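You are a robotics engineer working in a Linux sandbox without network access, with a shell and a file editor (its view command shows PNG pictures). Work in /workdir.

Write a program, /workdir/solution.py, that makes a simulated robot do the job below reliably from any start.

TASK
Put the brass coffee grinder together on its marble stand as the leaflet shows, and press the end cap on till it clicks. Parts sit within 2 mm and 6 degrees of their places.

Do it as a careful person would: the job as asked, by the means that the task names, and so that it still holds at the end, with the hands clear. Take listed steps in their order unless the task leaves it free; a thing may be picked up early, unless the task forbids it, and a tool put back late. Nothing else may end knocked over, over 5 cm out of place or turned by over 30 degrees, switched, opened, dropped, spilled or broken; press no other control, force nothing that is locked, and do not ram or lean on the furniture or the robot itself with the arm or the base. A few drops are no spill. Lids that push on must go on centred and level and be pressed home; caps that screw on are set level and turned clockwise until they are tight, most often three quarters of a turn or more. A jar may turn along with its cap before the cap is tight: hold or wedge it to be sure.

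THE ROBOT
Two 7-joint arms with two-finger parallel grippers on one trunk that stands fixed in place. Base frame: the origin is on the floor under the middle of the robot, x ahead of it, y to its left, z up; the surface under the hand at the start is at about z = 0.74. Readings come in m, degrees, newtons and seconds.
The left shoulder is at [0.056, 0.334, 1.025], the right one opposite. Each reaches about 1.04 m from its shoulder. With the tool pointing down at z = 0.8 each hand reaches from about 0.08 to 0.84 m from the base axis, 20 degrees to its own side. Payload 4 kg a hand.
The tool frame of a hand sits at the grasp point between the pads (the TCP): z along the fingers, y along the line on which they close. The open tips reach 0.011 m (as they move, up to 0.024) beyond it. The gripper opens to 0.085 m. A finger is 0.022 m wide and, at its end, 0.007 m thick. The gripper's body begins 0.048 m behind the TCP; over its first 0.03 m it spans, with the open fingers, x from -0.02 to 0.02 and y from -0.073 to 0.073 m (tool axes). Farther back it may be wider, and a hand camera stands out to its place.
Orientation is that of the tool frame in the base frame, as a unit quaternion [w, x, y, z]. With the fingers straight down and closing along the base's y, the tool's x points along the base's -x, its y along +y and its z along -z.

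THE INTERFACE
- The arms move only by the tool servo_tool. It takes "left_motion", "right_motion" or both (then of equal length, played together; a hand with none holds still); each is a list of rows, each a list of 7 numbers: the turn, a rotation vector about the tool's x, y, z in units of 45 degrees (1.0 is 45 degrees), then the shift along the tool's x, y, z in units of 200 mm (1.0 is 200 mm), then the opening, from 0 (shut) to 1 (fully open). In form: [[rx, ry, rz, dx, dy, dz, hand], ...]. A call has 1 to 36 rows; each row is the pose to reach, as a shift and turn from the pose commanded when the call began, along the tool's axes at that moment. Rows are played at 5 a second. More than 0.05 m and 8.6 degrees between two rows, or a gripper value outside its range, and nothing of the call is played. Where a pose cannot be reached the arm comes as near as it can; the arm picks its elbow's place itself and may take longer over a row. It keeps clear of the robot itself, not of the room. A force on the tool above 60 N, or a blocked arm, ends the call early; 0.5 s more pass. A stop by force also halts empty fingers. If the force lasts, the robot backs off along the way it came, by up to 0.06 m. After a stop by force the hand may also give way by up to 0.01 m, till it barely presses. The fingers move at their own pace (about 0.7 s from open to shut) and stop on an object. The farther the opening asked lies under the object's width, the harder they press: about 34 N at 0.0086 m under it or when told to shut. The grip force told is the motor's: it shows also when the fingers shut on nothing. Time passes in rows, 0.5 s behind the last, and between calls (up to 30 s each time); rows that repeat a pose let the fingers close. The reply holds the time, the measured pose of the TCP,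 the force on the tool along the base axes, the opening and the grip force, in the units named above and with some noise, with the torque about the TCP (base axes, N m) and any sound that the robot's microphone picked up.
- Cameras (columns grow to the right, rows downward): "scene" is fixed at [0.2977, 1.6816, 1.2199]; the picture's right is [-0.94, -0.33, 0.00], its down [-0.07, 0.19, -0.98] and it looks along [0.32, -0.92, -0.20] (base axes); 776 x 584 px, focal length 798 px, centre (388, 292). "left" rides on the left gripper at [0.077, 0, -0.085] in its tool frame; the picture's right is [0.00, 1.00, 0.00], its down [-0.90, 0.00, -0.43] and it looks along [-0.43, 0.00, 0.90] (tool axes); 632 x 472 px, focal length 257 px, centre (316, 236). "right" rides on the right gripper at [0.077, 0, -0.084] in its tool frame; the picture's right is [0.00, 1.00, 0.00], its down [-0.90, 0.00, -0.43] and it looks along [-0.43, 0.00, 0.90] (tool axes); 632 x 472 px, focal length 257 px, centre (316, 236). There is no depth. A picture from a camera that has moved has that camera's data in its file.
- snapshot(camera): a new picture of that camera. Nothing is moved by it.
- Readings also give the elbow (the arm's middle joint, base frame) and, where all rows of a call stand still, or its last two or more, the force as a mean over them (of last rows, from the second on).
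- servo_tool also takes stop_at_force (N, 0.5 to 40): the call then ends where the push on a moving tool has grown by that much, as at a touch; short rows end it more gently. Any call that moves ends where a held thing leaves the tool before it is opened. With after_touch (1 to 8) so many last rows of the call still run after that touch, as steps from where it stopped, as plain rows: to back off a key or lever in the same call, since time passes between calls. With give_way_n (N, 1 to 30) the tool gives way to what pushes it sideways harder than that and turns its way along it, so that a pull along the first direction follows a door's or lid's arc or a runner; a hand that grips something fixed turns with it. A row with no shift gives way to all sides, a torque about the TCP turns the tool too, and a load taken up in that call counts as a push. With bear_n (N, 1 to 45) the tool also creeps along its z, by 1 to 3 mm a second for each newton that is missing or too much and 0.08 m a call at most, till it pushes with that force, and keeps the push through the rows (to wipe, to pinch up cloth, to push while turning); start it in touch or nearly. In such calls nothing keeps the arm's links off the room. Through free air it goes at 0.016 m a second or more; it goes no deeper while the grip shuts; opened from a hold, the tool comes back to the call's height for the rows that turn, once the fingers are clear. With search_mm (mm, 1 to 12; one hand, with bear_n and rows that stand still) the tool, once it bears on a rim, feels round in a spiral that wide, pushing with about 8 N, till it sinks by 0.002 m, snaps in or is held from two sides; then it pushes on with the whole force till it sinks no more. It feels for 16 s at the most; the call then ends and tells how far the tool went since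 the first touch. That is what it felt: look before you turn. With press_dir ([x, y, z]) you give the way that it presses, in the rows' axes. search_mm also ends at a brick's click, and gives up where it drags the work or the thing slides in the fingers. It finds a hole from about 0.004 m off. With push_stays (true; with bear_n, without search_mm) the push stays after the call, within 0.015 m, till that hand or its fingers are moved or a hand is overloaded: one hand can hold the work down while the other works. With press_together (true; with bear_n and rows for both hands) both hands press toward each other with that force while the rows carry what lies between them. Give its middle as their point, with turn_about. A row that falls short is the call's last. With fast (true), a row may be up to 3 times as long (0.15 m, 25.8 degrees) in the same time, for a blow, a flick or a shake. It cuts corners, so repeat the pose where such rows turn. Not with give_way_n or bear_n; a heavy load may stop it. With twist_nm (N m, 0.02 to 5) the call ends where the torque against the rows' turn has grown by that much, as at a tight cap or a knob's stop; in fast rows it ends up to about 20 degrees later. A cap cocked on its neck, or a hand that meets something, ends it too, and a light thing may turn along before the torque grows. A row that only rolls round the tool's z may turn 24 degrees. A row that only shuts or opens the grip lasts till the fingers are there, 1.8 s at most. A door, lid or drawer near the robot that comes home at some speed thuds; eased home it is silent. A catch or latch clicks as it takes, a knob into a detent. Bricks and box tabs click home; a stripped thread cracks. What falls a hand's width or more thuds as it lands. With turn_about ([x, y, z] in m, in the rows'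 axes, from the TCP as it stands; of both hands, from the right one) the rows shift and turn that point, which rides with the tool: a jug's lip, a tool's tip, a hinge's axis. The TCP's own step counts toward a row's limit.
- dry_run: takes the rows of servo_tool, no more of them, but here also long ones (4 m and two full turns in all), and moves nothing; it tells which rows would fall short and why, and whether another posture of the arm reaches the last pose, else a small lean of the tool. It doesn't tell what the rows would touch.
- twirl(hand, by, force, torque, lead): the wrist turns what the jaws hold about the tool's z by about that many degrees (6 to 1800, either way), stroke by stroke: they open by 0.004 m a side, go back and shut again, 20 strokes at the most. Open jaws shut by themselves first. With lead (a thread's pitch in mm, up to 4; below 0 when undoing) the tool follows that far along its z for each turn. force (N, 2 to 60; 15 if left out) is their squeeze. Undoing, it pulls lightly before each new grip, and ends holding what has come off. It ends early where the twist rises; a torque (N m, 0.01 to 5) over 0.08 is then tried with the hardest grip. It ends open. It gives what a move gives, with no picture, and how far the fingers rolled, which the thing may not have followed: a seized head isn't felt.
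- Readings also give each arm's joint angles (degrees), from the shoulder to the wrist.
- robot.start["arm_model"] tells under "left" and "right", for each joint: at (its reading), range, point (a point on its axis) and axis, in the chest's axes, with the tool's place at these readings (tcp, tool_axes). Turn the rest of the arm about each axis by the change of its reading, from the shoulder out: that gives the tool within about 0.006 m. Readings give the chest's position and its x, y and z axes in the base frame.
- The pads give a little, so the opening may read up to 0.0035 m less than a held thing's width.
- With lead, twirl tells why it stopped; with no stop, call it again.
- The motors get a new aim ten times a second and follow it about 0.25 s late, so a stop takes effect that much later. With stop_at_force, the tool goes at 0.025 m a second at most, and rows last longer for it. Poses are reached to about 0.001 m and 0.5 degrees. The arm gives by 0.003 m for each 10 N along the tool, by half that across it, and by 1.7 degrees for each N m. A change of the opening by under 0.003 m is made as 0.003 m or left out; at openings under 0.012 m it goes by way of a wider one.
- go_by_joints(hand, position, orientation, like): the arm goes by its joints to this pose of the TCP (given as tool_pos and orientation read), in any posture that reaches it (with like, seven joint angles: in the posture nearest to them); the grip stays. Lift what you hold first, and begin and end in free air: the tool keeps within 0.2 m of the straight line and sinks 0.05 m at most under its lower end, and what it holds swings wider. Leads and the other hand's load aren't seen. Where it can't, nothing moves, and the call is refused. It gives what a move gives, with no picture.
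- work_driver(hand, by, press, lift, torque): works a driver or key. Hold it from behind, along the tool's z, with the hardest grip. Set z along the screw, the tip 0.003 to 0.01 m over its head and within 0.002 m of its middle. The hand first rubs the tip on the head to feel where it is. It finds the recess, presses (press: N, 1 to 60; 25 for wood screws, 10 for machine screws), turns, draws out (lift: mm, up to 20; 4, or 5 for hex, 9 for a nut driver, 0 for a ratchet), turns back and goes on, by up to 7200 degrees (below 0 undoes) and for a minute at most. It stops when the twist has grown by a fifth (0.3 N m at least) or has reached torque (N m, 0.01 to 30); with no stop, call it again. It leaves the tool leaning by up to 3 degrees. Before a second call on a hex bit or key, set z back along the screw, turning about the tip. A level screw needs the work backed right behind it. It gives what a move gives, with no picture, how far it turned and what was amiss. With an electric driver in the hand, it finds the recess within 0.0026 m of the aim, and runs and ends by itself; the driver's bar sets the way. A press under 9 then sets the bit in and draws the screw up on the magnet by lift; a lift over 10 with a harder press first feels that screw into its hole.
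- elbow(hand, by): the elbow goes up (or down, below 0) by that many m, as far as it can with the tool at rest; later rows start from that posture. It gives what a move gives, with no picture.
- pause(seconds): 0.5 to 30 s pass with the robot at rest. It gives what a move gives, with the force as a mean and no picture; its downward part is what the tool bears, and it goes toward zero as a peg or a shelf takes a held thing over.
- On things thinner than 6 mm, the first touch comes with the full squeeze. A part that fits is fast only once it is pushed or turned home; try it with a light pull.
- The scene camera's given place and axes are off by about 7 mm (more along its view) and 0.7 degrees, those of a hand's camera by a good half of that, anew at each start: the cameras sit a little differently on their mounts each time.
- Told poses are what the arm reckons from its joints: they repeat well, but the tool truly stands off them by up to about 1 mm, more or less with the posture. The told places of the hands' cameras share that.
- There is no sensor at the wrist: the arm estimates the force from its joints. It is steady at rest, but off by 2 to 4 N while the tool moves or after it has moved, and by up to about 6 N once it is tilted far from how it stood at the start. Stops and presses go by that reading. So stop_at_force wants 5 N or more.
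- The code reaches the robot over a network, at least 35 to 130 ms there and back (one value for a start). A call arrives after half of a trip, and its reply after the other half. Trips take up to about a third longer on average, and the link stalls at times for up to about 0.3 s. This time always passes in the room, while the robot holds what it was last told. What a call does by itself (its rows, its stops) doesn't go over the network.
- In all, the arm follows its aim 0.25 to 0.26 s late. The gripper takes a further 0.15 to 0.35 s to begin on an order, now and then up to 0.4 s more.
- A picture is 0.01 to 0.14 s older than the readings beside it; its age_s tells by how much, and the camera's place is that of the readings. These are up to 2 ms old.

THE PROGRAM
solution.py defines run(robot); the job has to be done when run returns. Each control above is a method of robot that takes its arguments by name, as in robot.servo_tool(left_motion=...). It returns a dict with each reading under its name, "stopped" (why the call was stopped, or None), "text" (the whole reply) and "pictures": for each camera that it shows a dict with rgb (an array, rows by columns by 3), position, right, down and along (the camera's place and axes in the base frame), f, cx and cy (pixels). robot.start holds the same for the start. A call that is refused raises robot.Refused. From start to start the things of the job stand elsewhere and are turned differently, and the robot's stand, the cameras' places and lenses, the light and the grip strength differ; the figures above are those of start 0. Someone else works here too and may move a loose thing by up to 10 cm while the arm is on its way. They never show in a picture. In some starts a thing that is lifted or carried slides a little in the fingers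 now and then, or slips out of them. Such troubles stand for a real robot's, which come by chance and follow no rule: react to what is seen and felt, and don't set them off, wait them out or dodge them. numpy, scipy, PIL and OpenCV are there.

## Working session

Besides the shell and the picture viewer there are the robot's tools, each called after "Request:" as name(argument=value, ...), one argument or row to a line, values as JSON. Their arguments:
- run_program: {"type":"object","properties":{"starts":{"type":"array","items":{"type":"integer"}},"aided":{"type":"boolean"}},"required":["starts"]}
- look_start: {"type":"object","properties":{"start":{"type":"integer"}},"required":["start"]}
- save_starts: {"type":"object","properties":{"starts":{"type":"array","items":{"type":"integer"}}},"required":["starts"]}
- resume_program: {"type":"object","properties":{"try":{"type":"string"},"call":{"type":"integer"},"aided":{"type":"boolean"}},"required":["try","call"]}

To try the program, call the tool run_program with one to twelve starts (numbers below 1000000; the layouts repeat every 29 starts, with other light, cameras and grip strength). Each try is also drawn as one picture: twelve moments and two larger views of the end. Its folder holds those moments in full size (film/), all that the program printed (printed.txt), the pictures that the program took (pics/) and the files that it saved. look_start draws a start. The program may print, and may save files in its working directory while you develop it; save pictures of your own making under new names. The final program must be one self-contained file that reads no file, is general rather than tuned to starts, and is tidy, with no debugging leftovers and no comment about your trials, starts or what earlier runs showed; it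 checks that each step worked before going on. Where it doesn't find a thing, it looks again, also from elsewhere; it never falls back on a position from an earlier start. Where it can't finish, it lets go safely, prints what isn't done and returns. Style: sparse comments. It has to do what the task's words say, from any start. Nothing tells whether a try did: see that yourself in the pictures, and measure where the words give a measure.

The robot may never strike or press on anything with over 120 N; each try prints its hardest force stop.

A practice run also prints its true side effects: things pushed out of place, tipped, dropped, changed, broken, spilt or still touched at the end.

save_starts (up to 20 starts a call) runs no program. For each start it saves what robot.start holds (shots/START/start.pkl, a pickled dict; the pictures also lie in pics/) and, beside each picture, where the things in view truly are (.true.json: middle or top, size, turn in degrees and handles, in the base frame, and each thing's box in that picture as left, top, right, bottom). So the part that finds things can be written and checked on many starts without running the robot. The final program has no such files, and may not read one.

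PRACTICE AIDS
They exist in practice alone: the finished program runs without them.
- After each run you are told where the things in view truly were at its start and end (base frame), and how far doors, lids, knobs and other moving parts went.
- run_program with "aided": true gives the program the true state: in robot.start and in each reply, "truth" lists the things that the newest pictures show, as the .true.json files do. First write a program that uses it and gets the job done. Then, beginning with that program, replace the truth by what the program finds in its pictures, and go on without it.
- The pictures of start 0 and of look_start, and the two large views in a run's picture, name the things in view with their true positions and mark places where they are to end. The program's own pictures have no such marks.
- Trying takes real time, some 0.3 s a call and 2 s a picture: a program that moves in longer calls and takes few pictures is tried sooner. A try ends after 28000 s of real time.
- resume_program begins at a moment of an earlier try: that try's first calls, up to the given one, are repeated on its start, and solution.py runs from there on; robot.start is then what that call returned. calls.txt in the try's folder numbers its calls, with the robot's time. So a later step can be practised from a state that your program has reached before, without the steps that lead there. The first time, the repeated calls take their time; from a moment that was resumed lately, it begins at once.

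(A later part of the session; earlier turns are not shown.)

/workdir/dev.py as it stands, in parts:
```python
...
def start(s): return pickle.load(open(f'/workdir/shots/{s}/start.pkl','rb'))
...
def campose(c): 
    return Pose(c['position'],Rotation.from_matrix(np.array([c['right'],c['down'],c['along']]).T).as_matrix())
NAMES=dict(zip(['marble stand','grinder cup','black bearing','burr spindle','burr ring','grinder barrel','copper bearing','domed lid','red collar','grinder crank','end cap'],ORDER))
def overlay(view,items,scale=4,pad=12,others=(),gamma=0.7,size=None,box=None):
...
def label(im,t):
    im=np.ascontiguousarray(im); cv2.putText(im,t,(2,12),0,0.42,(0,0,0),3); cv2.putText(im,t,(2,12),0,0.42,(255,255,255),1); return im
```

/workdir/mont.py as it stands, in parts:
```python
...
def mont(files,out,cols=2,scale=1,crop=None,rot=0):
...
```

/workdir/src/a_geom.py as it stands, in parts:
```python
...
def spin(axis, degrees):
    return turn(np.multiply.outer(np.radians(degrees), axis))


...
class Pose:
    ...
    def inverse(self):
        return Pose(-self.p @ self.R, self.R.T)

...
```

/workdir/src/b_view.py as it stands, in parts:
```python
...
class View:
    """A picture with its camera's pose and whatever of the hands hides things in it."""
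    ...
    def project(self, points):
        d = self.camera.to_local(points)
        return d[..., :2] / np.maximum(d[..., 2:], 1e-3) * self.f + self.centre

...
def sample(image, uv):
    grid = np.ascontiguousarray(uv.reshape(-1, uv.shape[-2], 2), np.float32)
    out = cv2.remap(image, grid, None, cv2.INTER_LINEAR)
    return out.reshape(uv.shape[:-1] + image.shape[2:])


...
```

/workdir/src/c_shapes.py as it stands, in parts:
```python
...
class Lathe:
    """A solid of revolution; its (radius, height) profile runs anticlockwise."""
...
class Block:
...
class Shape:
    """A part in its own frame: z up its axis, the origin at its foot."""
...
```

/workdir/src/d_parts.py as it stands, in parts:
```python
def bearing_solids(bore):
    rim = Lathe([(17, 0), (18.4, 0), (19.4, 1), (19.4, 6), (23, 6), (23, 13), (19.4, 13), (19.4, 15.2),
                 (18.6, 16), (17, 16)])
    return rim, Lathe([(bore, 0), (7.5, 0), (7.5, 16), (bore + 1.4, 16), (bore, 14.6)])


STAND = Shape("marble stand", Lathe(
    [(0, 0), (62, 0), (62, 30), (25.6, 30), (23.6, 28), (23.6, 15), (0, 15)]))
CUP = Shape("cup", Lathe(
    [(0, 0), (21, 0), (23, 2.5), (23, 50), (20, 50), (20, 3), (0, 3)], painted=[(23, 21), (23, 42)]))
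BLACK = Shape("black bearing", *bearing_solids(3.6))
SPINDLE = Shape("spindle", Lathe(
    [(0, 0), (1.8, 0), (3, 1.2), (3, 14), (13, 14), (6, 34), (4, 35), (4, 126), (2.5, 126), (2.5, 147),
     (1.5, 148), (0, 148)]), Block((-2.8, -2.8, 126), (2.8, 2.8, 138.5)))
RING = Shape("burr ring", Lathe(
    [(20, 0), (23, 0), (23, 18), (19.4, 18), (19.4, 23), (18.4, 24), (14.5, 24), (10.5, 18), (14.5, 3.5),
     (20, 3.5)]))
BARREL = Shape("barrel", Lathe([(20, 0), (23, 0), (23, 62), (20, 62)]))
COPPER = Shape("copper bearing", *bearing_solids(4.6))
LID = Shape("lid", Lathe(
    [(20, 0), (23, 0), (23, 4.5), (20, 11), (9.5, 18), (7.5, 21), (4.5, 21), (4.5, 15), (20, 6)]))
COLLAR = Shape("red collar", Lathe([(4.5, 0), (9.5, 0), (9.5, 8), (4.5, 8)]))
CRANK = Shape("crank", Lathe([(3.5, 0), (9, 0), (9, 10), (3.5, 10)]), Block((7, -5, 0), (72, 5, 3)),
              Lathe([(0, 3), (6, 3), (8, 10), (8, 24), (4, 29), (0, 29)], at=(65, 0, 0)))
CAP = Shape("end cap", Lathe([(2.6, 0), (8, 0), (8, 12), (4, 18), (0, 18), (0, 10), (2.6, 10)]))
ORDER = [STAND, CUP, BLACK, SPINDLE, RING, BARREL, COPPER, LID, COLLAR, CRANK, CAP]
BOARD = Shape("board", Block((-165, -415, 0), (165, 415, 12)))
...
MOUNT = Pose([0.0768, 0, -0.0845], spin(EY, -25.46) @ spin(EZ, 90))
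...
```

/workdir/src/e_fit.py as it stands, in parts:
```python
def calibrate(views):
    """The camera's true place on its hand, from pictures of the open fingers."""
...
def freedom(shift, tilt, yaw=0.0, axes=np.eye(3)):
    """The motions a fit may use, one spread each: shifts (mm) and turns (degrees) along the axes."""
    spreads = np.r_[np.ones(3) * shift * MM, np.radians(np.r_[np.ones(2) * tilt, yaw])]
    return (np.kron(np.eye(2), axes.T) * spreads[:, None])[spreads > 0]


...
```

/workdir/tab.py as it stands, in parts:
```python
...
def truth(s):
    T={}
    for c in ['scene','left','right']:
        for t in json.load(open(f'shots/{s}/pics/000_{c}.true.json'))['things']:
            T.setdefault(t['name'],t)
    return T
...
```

```bash
cd /workdir; cat kin.py base.py; cat t5.py; cat tab.py mont.py
```

```text
class Chain:
    def __init__(s, start, name):
        m = start['arm_model'][name]
        s.at = np.array(m['at']); s.lim = np.array(m['range']); s.pt = np.array(m['point']); s.ax = np.array(m['axis'])
        s.ax /= np.linalg.norm(s.ax,axis=1)[:,None]
        s.tcp = np.array(m['tcp']); s.R0 = np.array(m['tool_axes']).T
        s.chest = np.array(start['chest position'])
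    def fk(s, q):
        R = np.eye(3); t = s.chest.copy(); P=[]; A=[]
        Rs = Rot.from_rotvec(s.ax*np.radians(q-s.at)[:,None]).as_matrix()
        for i in range(7):
            P.append(R@s.pt[i]+t); A.append(R@s.ax[i])
            t = t+R@(s.pt[i]-Rs[i]@s.pt[i]); R = R@Rs[i]
        return R@s.tcp+t, R@s.R0, np.array(P), np.array(A)
    def ik(s, p, R, q, j3=None, it=60):
        q = np.array(q,float)
        for k in range(it):
            t, Rt, P, A = s.fk(q)
            e = np.r_[p-t, 0.3*Rot.from_matrix(R@Rt.T).as_rotvec()]
            J = np.vstack([np.cross(A,t-P).T, 0.3*A.T])
            if j3 is not None:
                J=np.vstack([J,0.1*np.eye(7)[2]]); e=np.r_[e,0.1*np.radians(j3-q[2])]
            if np.linalg.norm(e)<2e-4: break
            d = np.linalg.solve(J.T@J+1e-4*np.eye(7), J.T@e)
            q += np.degrees(d*min(1,0.5/np.abs(d).max()))
        q=(q+180)%360-180
        return q, np.linalg.norm(e[:6])
    def best(s, p, R, q0, side):
        out=[]
        rad=np.degrees(np.arctan2(p[1]*side-0.33,p[0]-0.06))
        for j3 in (-50,-25,0,20):
            for j5,j6,j7 in ((0,60,-100),(0,60,100),(80,60,0),(-80,60,0),(0,-50,0)):
                q,e=s.ik(p,R,[-rad,40,j3,90,j5,j6,j7],j3)
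                m=np.minimum(q-s.lim[:,0],s.lim[:,1]-q)
                if e>1e-3 or m.min()<4: continue
                c=np.sum(np.maximum(0,35-m)**2)/400+max(0,35-abs(q[5]))**2/200+abs(j3+25)/50+np.abs(q-q0).max()/200
                out.append((c,q))
        return min(out,key=lambda x:x[0]) if out else (np.inf,None)

class Arm2(Arm):
    def __init__(s, robot, name):
        super().__init__(robot,name); s.C=Chain(robot.start,name); s.side=1 if name=='left' else -1
    @property
    def q(s): return np.array(s.last[s.name+'_joint angles'])
    def go(s,p,R):
        p=np.asarray(p,float); c,q=s.C.best(p,R,s.q,s.side)
        try:
            r=s.robot.go_by_joints(hand=s.name,position=[float(v) for v in p],orientation=R_quat(R),like=[float(v) for v in q])
            s.take(r); s.p,s.R=p,R
        except s.robot.Refused as e:
            print('refused',e,s.q,q); r=s.move(p,R)
        print(s.name,'go',q.round(),s.q,((s.mp-p)*1000).round(1),r['clock'])
        return r
def cam_pose(c,a,right):
    a=np.array(a,float);a/=np.linalg.norm(a); right=np.array(right,float); right-=a*(a@right); right/=np.linalg.norm(right)
    Ct = np.array([[0,1,0],[-0.903,0,-0.429],[-0.429,0,0.903]]).T
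    R = Rot.from_matrix(np.stack([right,np.cross(a,right),a],1)@Ct.T).as_matrix()
    return np.asarray(c)-R@np.array([0.077,0,-0.085]), R
import numpy as np, cv2, time, pickle
from scipy.spatial.transform import Rotation as Rot

DOWN = np.array([[-1., 0, 0], [0, 1, 0], [0, 0, -1]])
def quat_R(q): return Rot.from_quat([q[1], q[2], q[3], q[0]]).as_matrix()
def R_quat(R):
    x, y, z, w = Rot.from_matrix(R).as_quat(); return [float(w), float(x), float(y), float(z)]
def rot(axis, deg): 
    a=np.asarray(axis,float); return Rot.from_rotvec(a/np.linalg.norm(a)*np.radians(deg)).as_matrix()
def Rz(d): return rot([0,0,1],d)

class Arm:
    def __init__(s, robot, name):
        s.robot, s.name = robot, name
        s.take(robot.start); s.p, s.R = s.mp.copy(), s.mR.copy(); s.open = min(1,s.last[name+'_grip_width']/0.085)
    def take(s, r):
        s.last = r; s.mp = np.array(r[s.name+'_tool_pos']); s.mR = quat_R(r[s.name+'_orientation'])
    def rows(s, p, R, op, step=0.04, turn=7.5, n=None):
        d = s.R.T @ (p - s.p); rv = Rot.from_matrix(s.R.T @ R).as_rotvec()
        n = n or max(1, int(np.ceil(max(np.linalg.norm(d)/step, np.degrees(np.linalg.norm(rv))/turn))))
        return [list(np.degrees(rv)*k/n/45)+list(d*k/n/0.2)+[op] for k in range(1,n+1)]
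    def move(s, p=None, R=None, op=None, step=0.04, turn=7.5, hold=0, **kw):
        p = s.p if p is None else np.asarray(p,float); R = s.R if R is None else R; op = s.open if op is None else op
        rows = s.rows(p,R,op,step,turn)
        if len(rows)+hold>36:
            s.move((p+s.p)/2, s.R@Rot.from_rotvec(Rot.from_matrix(s.R.T@R).as_rotvec()/2).as_matrix(), op, step, turn, 0, **kw)
            return s.move(p,R,op,step,turn,hold,**kw)
        rows += [rows[-1]]*hold
        r = s.robot.servo_tool(**{s.name+'_motion': [[float(v) for v in x] for x in rows]}, **kw)
        s.take(r); s.open=op
        if r['stopped']: s.p, s.R = s.mp.copy(), s.mR.copy()
        else: s.p, s.R = p, R
        return r
    def cam_at(s, c, target, roll=0):
        """tool pose so that the camera at c looks at target"""
        a = np.asarray(target,float)-c; a/=np.linalg.norm(a)
        right = np.cross([0,0,-1.0],a) if abs(a[2])<0.999 else np.array([0,1.,0])
        right = -right if False else right
        right/=np.linalg.norm(right)
        right = rot(a,roll)@right
        down = np.cross(a,right)
        Ct = np.array([[0,1,0],[-0.903,0,-0.429],[-0.429,0,0.903]]).T
        R = np.stack([right,down,a],1)@Ct.T
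        R = Rot.from_matrix(R).as_matrix()
        return np.asarray(c)-R@np.array([0.077,0,-0.085]), R

def tr(r,name):
    for t in r['truth'] if isinstance(r['truth'],list) else r['truth']['things']:
        if t['name']==name: return t
def pose(heading, tilt, flip=False):
    """tool leaning: fingers point toward heading by tilt; camera below unless flip"""
    R = Rz(heading) @ rot([0,1,0],-tilt) @ DOWN
    return R @ Rz(180) if flip else R
from dev import *
st=start(1); mounts={}
for h in('left','right'):
    mounts[h],q=calibrate([View(st['pictures'][h],MOUNT)]); print(h,(mounts[h].p-MOUNT.p)*1000,q)
log=pickle.load(open('runs/008_start1/log3.pkl','rb'))
ims=[];out=[]
for i in (2,3,4,12,13,14,21,22,25,26,29,30,31,34,35,36,39,40,41):
    l=log[i]; sh=[s for n,s in NAMES.items() if l[0].startswith(n)][0]
    tool=campose(l[3])@MOUNT.inverse(); H=Pose(l[4],l[5])
    v=View(l[3],tool@mounts[l[1]],[(tool,0.085),(H,l[6])])
    Rp=l[5]@l[9]; p0=Pose(l[4]+l[5]@l[8]-Rp@sh.middle,Rp)
    g=grid((3,3,3),0.5); p=p0+g[slide([v],sh,p0,g).argmax()]
    t=time.time(); p=fit([v],sh,p,freedom(2,2,3*(sh is SPINDLE)),reaches=(6,4,3,2)); 
    print(l[0],(p.to_world(sh.middle)-p0.to_world(sh.middle))*1000,angle(p.axis,p0.axis),support([v],sh,p),time.time()-t)
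    ims.append(label(overlay(v,[(sh,p)],size=520),l[0]))
mont(ims[:9],'/tmp/a.png',3);mont(ims[9:18],'/tmp/b.png',3)
import json,glob,pickle
def truth(s):
    T={}
    for c in ['scene','left','right']:
        for t in json.load(open(f'shots/{s}/pics/000_{c}.true.json'))['things']:
            T.setdefault(t['name'],t)
    return T
if __name__=='__main__':
  names=set()
  for s in range(40):
    T=truth(s); names|=set(T)
    b=T.get('grinder board',{}).get('centre')
    print(s,'board',b,'stand',T['marble stand']['centre'],'|', '; '.join(f"{n} t{t['tilt']} {t['centre']}" for n,t in T.items() if t['tilt']>1), '| missing', [n for n in ['black bearing','burr ring','burr spindle','copper bearing','domed lid','end cap','grinder barrel','grinder crank','grinder cup','red collar'] if n not in T])
  print(names)
  import numpy as np
  for n in sorted(names):
    a=np.array([truth(s)[n]['centre'] for s in range(29) if n in truth(s)])
    print(n,a.min(0),a.max(0))
import sys
from PIL import Image
def mont(files,out,cols=2,scale=1,crop=None,rot=0):
    ims=[Image.open(f).convert('RGB') if isinstance(f,str) else Image.fromarray(f) for f in files]
    if crop: ims=[i.crop(crop) for i in ims]
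    ims=[i.rotate(rot).resize((int(i.width*scale),int(i.height*scale)),Image.BICUBIC) for i in ims]
    w=max(i.width for i in ims);h=max(i.height for i in ims)
    M=Image.new('RGB',(w*cols,h*((len(ims)+cols-1)//cols)))
    for k,i in enumerate(ims): M.paste(i,(k%cols*w,k//cols*h))
    M.save(out)
```

View /workdir/start0/pics/000_scene.png

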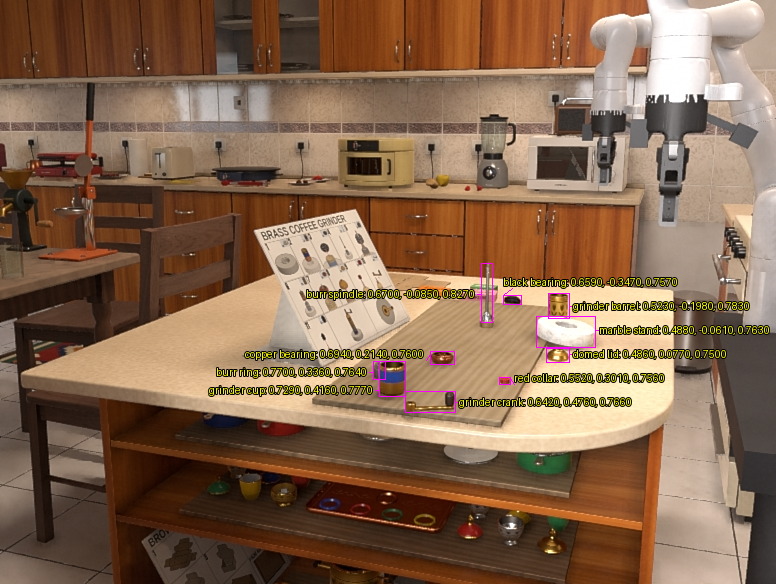

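```bash
cd /workdir; ls runs/005_start1/pics runs/008_start1 runs/008_start1/film; python tab.py | head -32; cat shots/1/pics/000_scene.true.json | head -60
```

```text
runs/005_start1/pics:
000_left.json
000_left.png
000_right.json
000_right.png
000_scene.json
000_scene.png
006_left.json
006_left.png
008_left.json
008_left.png
012_left.json
012_left.png
013_right.json
013_right.png
016_right.json
016_right.png
023_left.json
023_left.png
029_left.json
029_left.png
035_left.json
035_left.png
042_left.json
042_left.png
048_left.json
048_left.png
056_right.json
056_right.png
062_right.json
062_right.png
068_right.json
068_right.png
074_right.json
074_right.png
080_right.json
080_right.png
085_right.json
085_right.png

runs/008_start1:
calls.txt
film
film.png
log3.pkl
pics
printed.txt
solution.py

runs/008_start1/film:
00_0s.png
01_39s.png
02_57s.png
03_82s.png
04_107s.png
05_138s.png
06_179s.png
07_228s.png
08_293s.png
09_369s.png
10_434s.png
11_516s.png
0 board None stand [0.488, -0.061, 0.763] | marble stand t8 [0.488, -0.061, 0.763]; black bearing t37 [0.659, -0.347, 0.757] | missing []
1 board [0.685, -0.025, 0.753] stand [0.539, -0.189, 0.767] |  | missing []
2 board [0.685, 0.075, 0.753] stand [0.623, 0.133, 0.767] | grinder barrel t90 [0.468, -0.02, 0.763] | missing []
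3 board [0.685, 0.025, 0.753] stand [0.499, 0.038, 0.764] | marble stand t9 [0.499, 0.038, 0.764]; grinder cup t24 [0.502, 0.205, 0.771]; grinder crank t11 [0.497, 0.341, 0.762] | missing []
4 board [0.685, -0.025, 0.753] stand [0.602, -0.004, 0.767] | grinder barrel t90 [0.459, -0.39, 0.762]; grinder crank t13 [0.497, 0.165, 0.762] | missing []
5 board [0.735, 0.025, 0.753] stand [0.607, 0.047, 0.767] |  | missing []
6 board [0.685, 0.025, 0.753] stand [0.509, 0.046, 0.765] | marble stand t10 [0.509, 0.046, 0.765]; grinder barrel t17 [0.493, -0.342, 0.776] | missing []
7 board [0.685, 0.075, 0.753] stand [0.535, 0.079, 0.767] | grinder barrel t90 [0.477, -0.096, 0.762]; red collar t49 [0.512, 0.218, 0.749]; grinder crank t87 [0.491, 0.4, 0.749] | missing []
8 board [0.685, -0.075, 0.753] stand [0.582, -0.111, 0.767] | grinder cup t18 [0.496, 0.038, 0.77]; grinder barrel t90 [0.46, -0.285, 0.762]; red collar t48 [0.511, 0.297, 0.749] | missing []
9 board [0.672, -0.069, 0.753] stand [0.487, -0.016, 0.764] | marble stand t9 [0.487, -0.016, 0.764] | missing []
10 board [0.685, 0.075, 0.753] stand [0.535, 0.053, 0.767] | grinder crank t10 [0.488, 0.349, 0.761] | missing []
11 board [0.685, 0.075, 0.753] stand [0.511, 0.086, 0.766] | marble stand t10 [0.511, 0.086, 0.766] | missing []
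12 board None stand [0.549, 0.03, 0.767] | grinder barrel t90 [0.471, -0.277, 0.762] | missing []
13 board [0.735, -0.075, 0.753] stand [0.675, -0.075, 0.767] | grinder crank t17 [0.552, -0.003, 0.762] | missing []
14 board [0.685, -0.025, 0.753] stand [0.496, 0.012, 0.764] | marble stand t8 [0.496, 0.012, 0.764] | missing []
15 board [0.685, 0.025, 0.753] stand [0.527, -0.052, 0.767] |  | missing []
16 board [0.685, 0.075, 0.753] stand [0.623, 0.041, 0.767] | domed lid t26 [0.511, -0.184, 0.759] | missing []
17 board [0.735, 0.025, 0.753] stand [0.54, -0.025, 0.763] | marble stand t8 [0.54, -0.025, 0.763]; grinder barrel t17 [0.544, -0.202, 0.776]; grinder crank t11 [0.545, 0.208, 0.762] | missing []
18 board None stand [0.572, -0.106, 0.767] |  | missing []
19 board [0.685, -0.125, 0.753] stand [0.484, -0.105, 0.763] | marble stand t7 [0.484, -0.105, 0.763]; grinder barrel t90 [0.604, -0.582, 0.762] | missing []
20 board [0.685, -0.075, 0.753] stand [0.572, -0.058, 0.767] |  | missing []
21 board [0.685, 0.075, 0.753] stand [0.631, 0.031, 0.767] | grinder barrel t90 [0.47, 0.07, 0.763]; domed lid t27 [0.512, -0.29, 0.76] | missing []
22 board [0.685, 0.075, 0.753] stand [0.499, 0.129, 0.764] | marble stand t9 [0.499, 0.129, 0.764] | missing []
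23 board [0.685, 0.075, 0.753] stand [0.56, -0.018, 0.767] |  | missing []
24 board [0.735, 0.025, 0.753] stand [0.541, 0.049, 0.763] | marble stand t8 [0.541, 0.049, 0.763]; grinder barrel t90 [0.508, -0.271, 0.762] | missing []
25 board [0.735, 0.025, 0.753] stand [0.681, -0.022, 0.767] | grinder barrel t90 [0.512, -0.282, 0.763] | missing []
26 board [0.685, 0.025, 0.753] stand [0.606, 0.057, 0.767] | grinder cup t91 [0.464, 0.214, 0.762] | missing []
27 board None stand [0.547, -0.022, 0.767] | grinder barrel t90 [0.467, -0.236, 0.763]; grinder crank t12 [0.493, 0.298, 0.761] | missing []
28 board [0.685, 0.075, 0.753] stand [0.625, 0.075, 0.767] | grinder cup t25 [0.503, 0.172, 0.772] | missing []
29 board [0.685, 0.075, 0.753] stand [0.488, -0.061, 0.763] | marble stand t8 [0.488, -0.061, 0.763]; black bearing t37 [0.659, -0.347, 0.757] | missing []
30 board None stand [0.539, -0.189, 0.767] |  | missing []
31 board [0.685, 0.075, 0.753] stand [0.623, 0.133, 0.767] | grinder barrel t90 [0.468, -0.02, 0.763] | missing []
{"time_s": 0.0, "things": [{"name": "marble stand", "centre": [0.539, -0.189, 0.767], "size": [0.124, 0.124, 0.03], "yaw": 13.0, "tilt": 0, "foot_top_z": [0.752, 0.782], "box": [183, 350, 230, 389]}, {"name": "grinder cup", "centre": [0.563, 0.083, 0.777], "size": [0.046, 0.046, 0.05], "yaw": -125.0, "tilt": 0, "foot_top_z": [0.752, 0.802], "box": [161, 305, 180, 327]}, {"name": "black bearing", "centre": [0.738, -0.378, 0.76], "size": [0.046, 0.046, 0.016], "yaw": 66.0, "tilt": 0, "foot_top_z": [0.752, 0.768], "box": [296, 366, 313, 380]}, {"name": "burr spindle", "centre": [0.67, -0.185, 0.827], "size": [0.026, 0.026, 0.148], "yaw": -90.0, "tilt": 0, "foot_top_z": [0.753, 0.901], "box": [239, 311, 251, 350]}, {"name": "burr ring", "centre": [0.743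, 0.198, 0.764], "size": [0.046, 0.046, 0.024], "yaw": 55.0, "tilt": 0, "foot_top_z": [0.752, 0.776], "box": [199, 273, 214, 286]}, {"name": "grinder barrel", "centre": [0.487, -0.062, 0.771], "size": [0.046, 0.046, 0.062], "yaw": -167.0, "tilt": 0, "foot_top_z": [0.74, 0.802], "box": [158, 340, 179, 367]}, {"name": "copper bearing", "centre": [0.75, 0.064, 0.76], "size": [0.046, 0.046, 0.016], "yaw": -154.0, "tilt": 0, "foot_top_z": [0.752, 0.768], "box": [221, 292, 236, 303]}, {"name": "domed lid", "centre": [0.523, -0.313, 0.762], "size": [0.046, 0.046, 0.021], "yaw": -47.0, "tilt": 0, "foot_top_z": [0.752, 0.773], "box": [216, 392, 234, 407]}, {"name": "red collar", "centre": [0.453, 0.225, 0.744], "size": [0.019, 0.019, 0.008], "yaw": -108.0, "tilt": 0, "foot_top_z": [0.74, 0.748]}, {"name": "grinder crank", "centre": [0.601, 0.359, 0.766], "size": [0.082, 0.018, 0.029], "yaw": -160.0, "tilt": 0, "foot_top_z": [0.752, 0.781], "box": [134, 269, 156, 284]}, {"name": "end cap", "centre": [0.727, -0.218, 0.761], "size": [0.016, 0.016, 0.018], "yaw": 36.0, "tilt": 0, "foot_top_z": [0.752, 0.77], "box": [267, 342, 273, 349]}, {"name": "grinder board", "centre": [0.685, -0.025, 0.753], "size": [0.83, 0.33, 0.027], "yaw": -90.0, "tilt": 0, "foot_top_z": [0.74, 0.767], "box": [132, 247, 350, 431]}]}
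```

```bash
cd /workdir; python -c "
from mont import mont
import glob
f=sorted(glob.glob('runs/005_start1/pics/0[0-9][0-9]_*.png'))[3:]
print(f)
mont(f[:4],'/tmp/a.png',2,1.3)
mont(f[5:],'/tmp/b.png',4,1.4,crop=(196,100,436,340))
"; ls pics runs/004_start1/pics
```

```text
['runs/005_start1/pics/006_left.png', 'runs/005_start1/pics/008_left.png', 'runs/005_start1/pics/012_left.png', 'runs/005_start1/pics/013_right.png', 'runs/005_start1/pics/016_right.png', 'runs/005_start1/pics/023_left.png', 'runs/005_start1/pics/029_left.png', 'runs/005_start1/pics/035_left.png', 'runs/005_start1/pics/042_left.png', 'runs/005_start1/pics/048_left.png', 'runs/005_start1/pics/056_right.png', 'runs/005_start1/pics/062_right.png', 'runs/005_start1/pics/068_right.png', 'runs/005_start1/pics/074_right.png', 'runs/005_start1/pics/080_right.png', 'runs/005_start1/pics/085_right.png']
pics:

runs/004_start1/pics:
000_left.json
000_left.png
000_right.json
000_right.png
000_scene.json
000_scene.png
002_left.json
002_left.png
004_left.json
004_left.png
007_left.json
007_left.png
```

View /tmp/a.png

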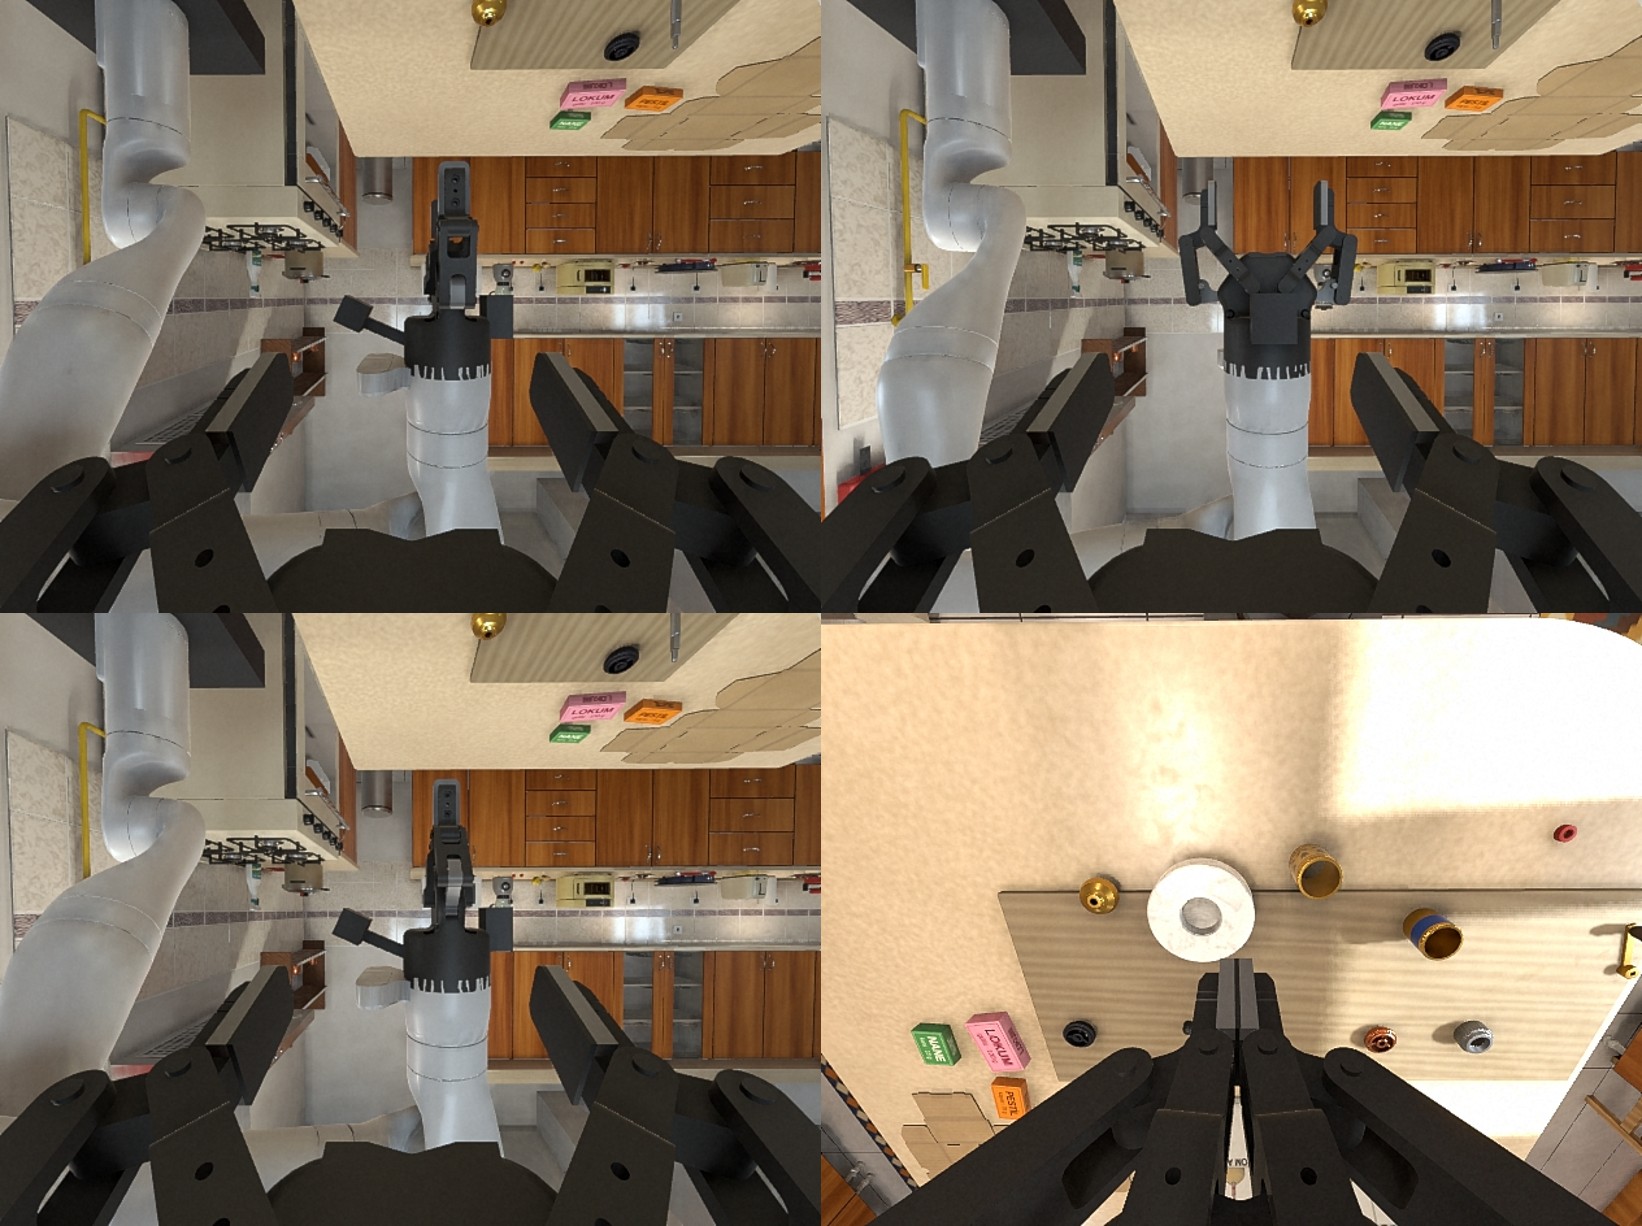

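View /tmp/b.png

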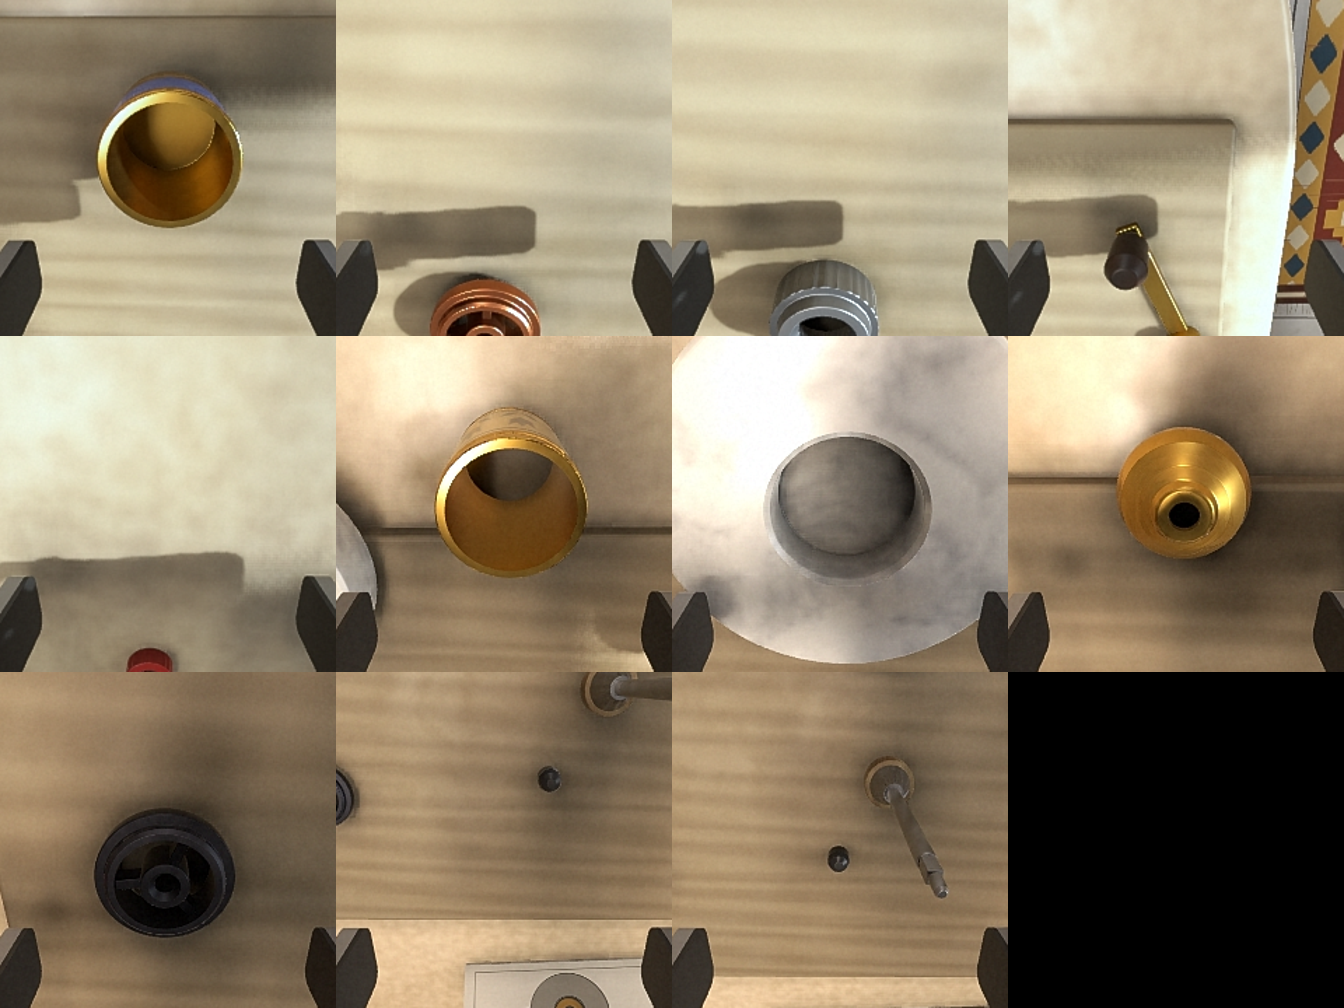

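```bash
cd /workdir; python -c "
from mont import mont
mont(['runs/004_start1/pics/007_left.png'],'/tmp/a.png',1,2.2)
"
```

```text
(no output)
```

View /tmp/a.png

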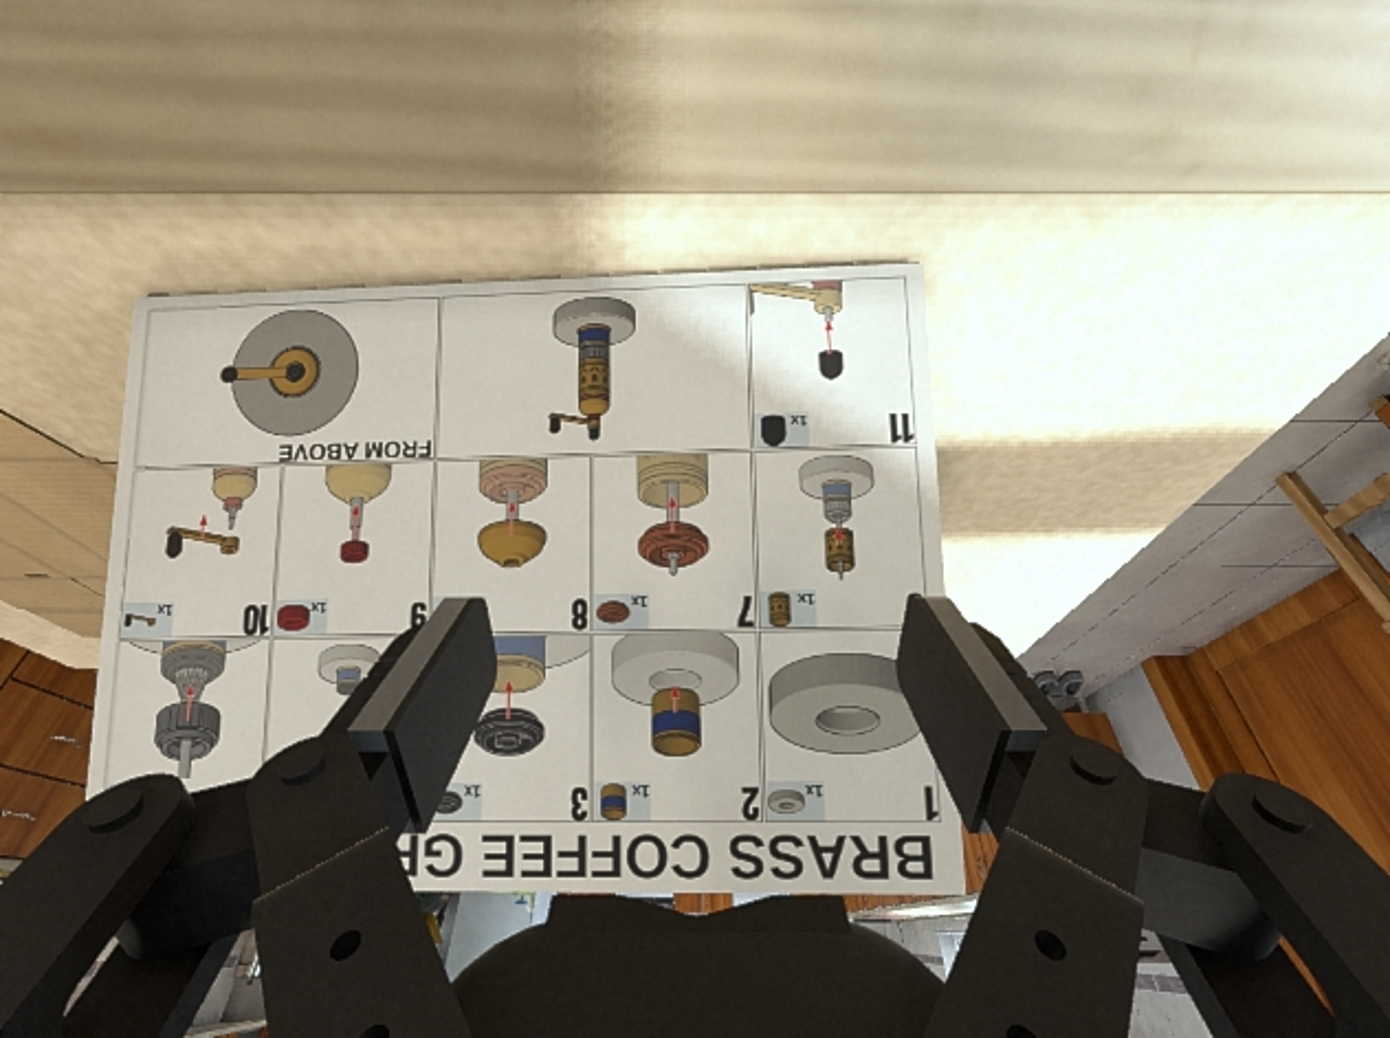

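```bash
cd /workdir; cat runs/005_start1/pics/062_right.json; python - <<'E'
import re
s=open('src/d_parts.py').read()
head=s[:s.index('ORDER = ')]
new='''def bearing_solids(bore):
    rim = Lathe([(16, 0), (18.2, 0), (19.2, 1), (19.2, 6), (23, 6), (23, 12), (19.2, 12), (19.2, 15.2),
                 (18.4, 16), (16, 16)])
    return rim, Lathe([(bore, 0), (7.5, 0), (7.5, 16), (bore + 1.4, 16), (bore, 14.6)])


STAND = Shape("marble stand", Lathe(
    [(0, 0), (62, 0), (62, 30), (25.6, 30), (23.6, 28), (23.6, 15), (0, 15)]))
CUP = Shape("cup", Lathe(
    [(0, 0), (21, 0), (23, 2.5), (23, 50), (20, 50), (20, 3), (0, 3)], painted=[(23, 23.5), (23, 44.5)]))
BLACK = Shape("black bearing", *bearing_solids(3.6))
SPINDLE = Shape("spindle", Lathe(
    [(0, 0), (1.8, 0), (3, 1.2), (3, 14), (13, 14), (6, 34), (4, 35), (4, 126), (2.5, 126), (2.5, 147),
     (1.5, 148), (0, 148)]), Block((-2.8, -2.8, 126), (2.8, 2.8, 138.5)))
RING = Shape("burr ring", Lathe(
    [(20, 0), (22.8, 0), (22.8, 18), (18.8, 18), (18.8, 24), (14.5, 24), (10.5, 18), (14.5, 3.5), (20, 3.5)]))
BARREL = Shape("barrel", Lathe([(20, 0), (23, 0), (23, 62), (20, 62)]))
COPPER = Shape("copper bearing", *bearing_solids(4.6))
LID = Shape("lid", Lathe(
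    [(20, 0), (23, 0), (23, 4.5), (20, 11), (14.5, 15.5), (9.3, 18), (9.3, 20), (8, 21), (4.5, 21), (4.5, 15),
     (20, 6)]))
COLLAR = Shape("red collar", Lathe([(5.7, 0), (9.3, 0), (9.3, 8), (4.5, 8), (4.5, 1.2)]))
CRANK = Shape("crank", Lathe([(3.5, 0), (9, 0), (9, 10), (3.5, 10)]), Block((7, -5, 0), (72, 5, 3)),
              Lathe([(0, 3), (6, 3), (8, 10), (8, 24), (4, 29), (0, 29)], at=(65, 0, 0)))
CAP = Shape("end cap", Lathe([(2.6, 0), (8, 0), (8, 12), (4, 18), (0, 18), (0, 10), (2.6, 10)]))
'''
open('src/d_parts.py','w').write(new+s[len(head):])
E
cat > t6.py <<'E'
from dev import *
from tab import truth
from PIL import Image
st=start(1); mounts={}
for h in('left','right'):
    mounts[h],q=calibrate([View(st['pictures'][h],MOUNT)])
T=truth(1)
def load(f):
    c=json.load(open(f+'.json')); c=c.get('camera',c) if not 'position' in c else c
    c['rgb']=np.array(Image.open(f+'.png').convert('RGB')); h=f.split('_')[-1]
    tool=campose(c)@MOUNT.inverse(); return View(c,tool@mounts[h],[(tool,0.085)])
def tp(n):
    t=T[n]; sh=NAMES[n]; R=spin(EZ,t['yaw']); c=np.array(t['centre']); c[2]=t['foot_top_z'][0]
    if sh is CRANK: c-=R@[0.032,0,0]
    return sh,Pose(c,R)
ims=[]
for f,n in (('062_right','marble stand'),('042_left','grinder crank'),('080_right','end cap'),('085_right','end cap'),('085_right','burr spindle'),('029_left','copper bearing')):
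    v=load('runs/005_start1/pics/'+f); sh,p0=tp(n)
    p=fit([v],sh,p0,freedom([2,2,0],0,2*(sh is CRANK)))
    print(n,(p.p-p0.p)*1000)
    ims.append(label(overlay(v,[(sh,p)],size=520),n))
mont(ims,'/tmp/a.png',3)
E
python t6.py; python -c "
import pickle,numpy as np
s=pickle.load(open('shots/0/start.pkl','rb')); print(s['arm_model']['left']); print({k:v for k,v in s['pictures']['left'].items() if k!='rgb'}); print(s.keys())"
```

```text
{"position": [0.4922, -0.1898, 0.8862], "right": [0.0007, 1.0, 0.0015], "down": [0.9032, -0.0012, 0.429], "along": [0.429, 0.0011, -0.9032], "f": 257.0, "cx": 316.0, "cy": 236.0, "age_s": 0.022}marble stand [-1.52 -1.14  0.  ]
grinder crank [ 0.6  -0.05  0.  ]
end cap [0.11 0.65 0.  ]
end cap [0.13 0.64 0.  ]
burr spindle [0.37 0.26 0.  ]
copper bearing [-0.17 -0.29  0.  ]
{'at': [-49.01, 4.54, -1.6, 91.65, 0.14, 83.81, -132.62], 'range': [[-175.0, 175.0], [-126.0, 126.0], [-175.0, 175.0], [2.0, 145.0], [-175.0, 175.0], [-117.0, 117.0], [-175.0, 175.0]], 'point': [[0.06, 0.33, -0.1284], [0.0559, 0.3335, 0.0], [0.0621, 0.3503, 0.2097], [0.0777, 0.3585, 0.4195], [0.2226, 0.5068, 0.397], [0.294, 0.5842, 0.3856], [0.2941, 0.5841, 0.2181]], 'axis': [[0.0, 0.0, -1.0], [-0.7548, 0.6559, 0.0], [0.0519, 0.0598, 0.9969], [-0.7363, 0.6767, -0.0022], [0.6729, 0.7318, -0.1078], [-0.7361, 0.6769, 0.0003], [-0.0002, 0.0002, -1.0]], 'slides': [False, False, False, False, False, False, False], 'tcp': [0.2941, 0.5841, 0.0761], 'tool_axes': [[-1.0, -0.0003, 0.0002], [-0.0003, 1.0, 0.0002], [-0.0002, 0.0002, -1.0]]}
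{'position': array([0.2159, 0.5849, 1.1857]), 'right': array([-6.e-04,  1.e+00, -3.e-04]), 'down': array([9.033e-01, 7.000e-04, 4.290e-01]), 'along': array([ 4.290e-01, -1.000e-04, -9.033e-01]), 'f': 257.0, 'cx': 316.0, 'cy': 236.0, 'age_s': 0.038}
dict_keys(['stopped', 'text', 'clock', 'left_tool_pos', 'left_orientation', 'left_contact_force', 'left_wrist_torque', 'left_grip_width', 'left_gripper_force', 'left_joint angles', 'left_elbow', 'right_tool_pos', 'right_orientation', 'right_contact_force', 'right_wrist_torque', 'right_grip_width', 'right_gripper_force', 'right_joint angles', 'right_elbow', 'chest position', 'chest axes', 'pictures', 'arm_model'])
```

View /tmp/a.png

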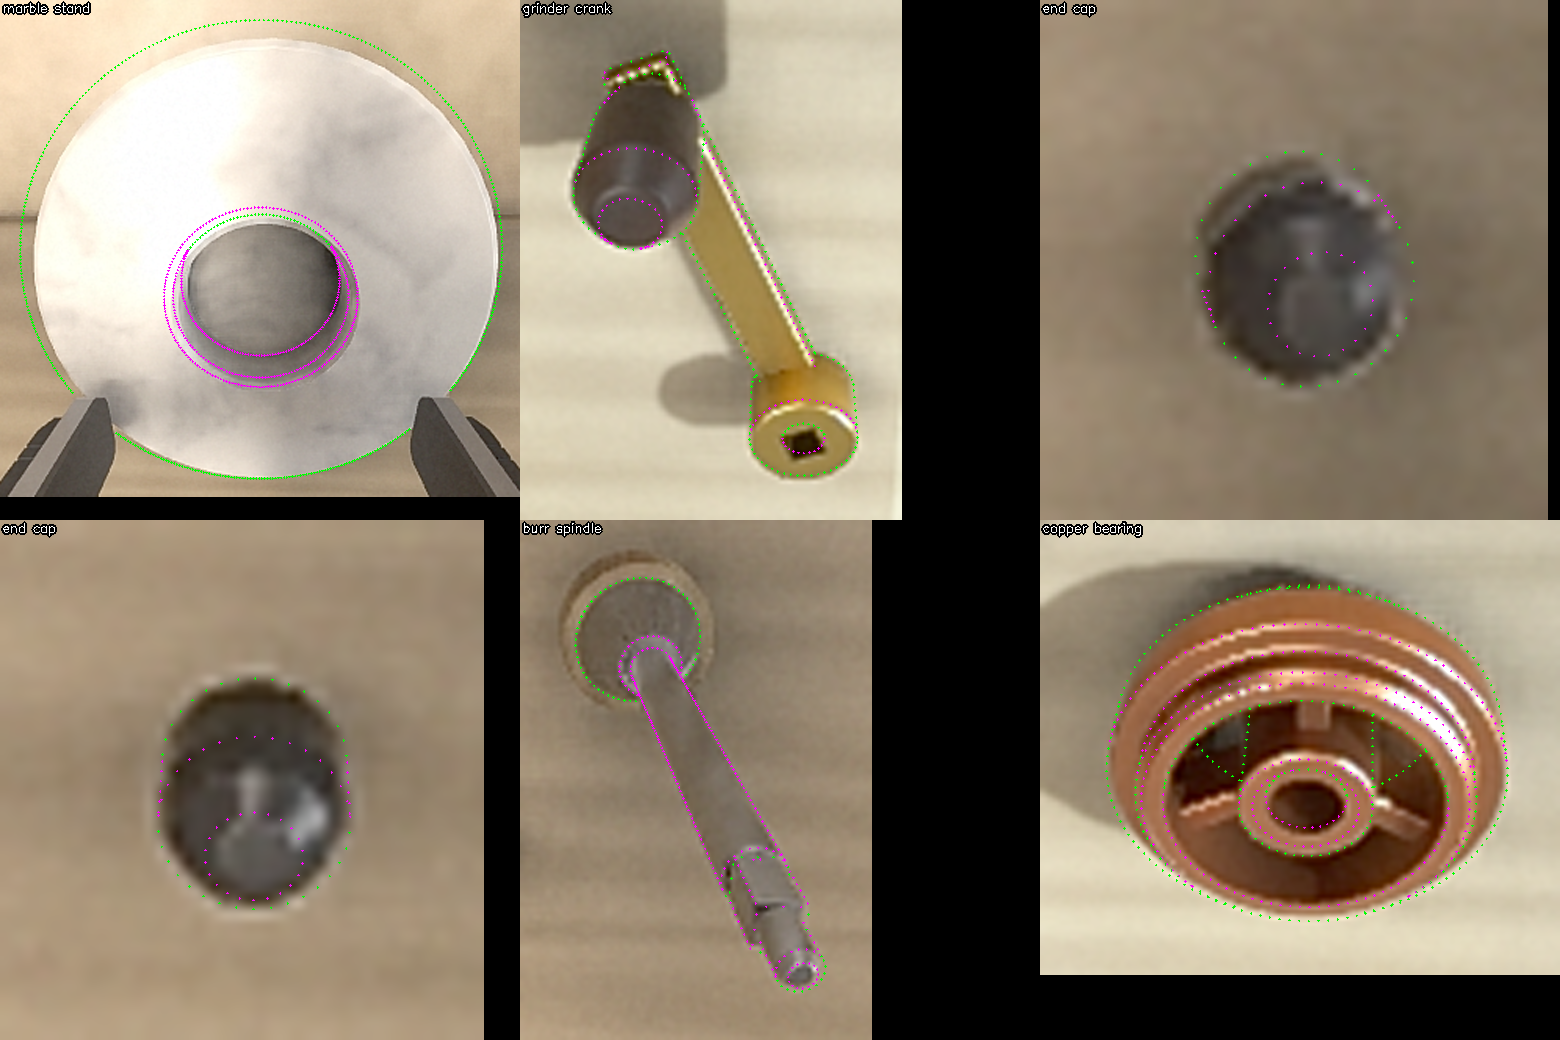

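```bash
cd /workdir; cat > t7.py <<'E'
exec(open('t6.py').read().split('ims=[]')[0])
v=load('runs/005_start1/pics/062_right'); sh,p0=tp('marble stand')
ims=[]
for z in (0.782,):
    R,A=np.meshgrid(np.arange(15,70,0.1)*MM,np.radians(np.arange(0,360,1.0)),indexing='ij')
    P=np.stack([p0.p[0]+R*np.cos(A),p0.p[1]+R*np.sin(A),z+0*R],-1)
    im=sample(v.rgb,v.project(P)); im=(255*(im/255.)**2.0).astype(np.uint8)
    im=cv2.resize(im,None,fx=2,fy=2)
    for r in range(15,70,5): cv2.putText(im,f'-{r}',(0,(r-15)*20+4),0,0.4,(255,0,0),1)
    ims.append(im)
sh=Shape('s',Lathe([(0,0),(62,0),(62,27),(59,30),(24.8,30),(23.4,28.6),(23.4,14),(0,14)]))
p=fit([v],sh,p0,freedom([2,2,0],0)); print(p.p-p0.p)
ims.append(overlay(v,[(sh,p)],size=900,gamma=2))
mont(ims,'/tmp/a.png',2)
E
python t7.py
```

```text
[0. 0. 0.]
```

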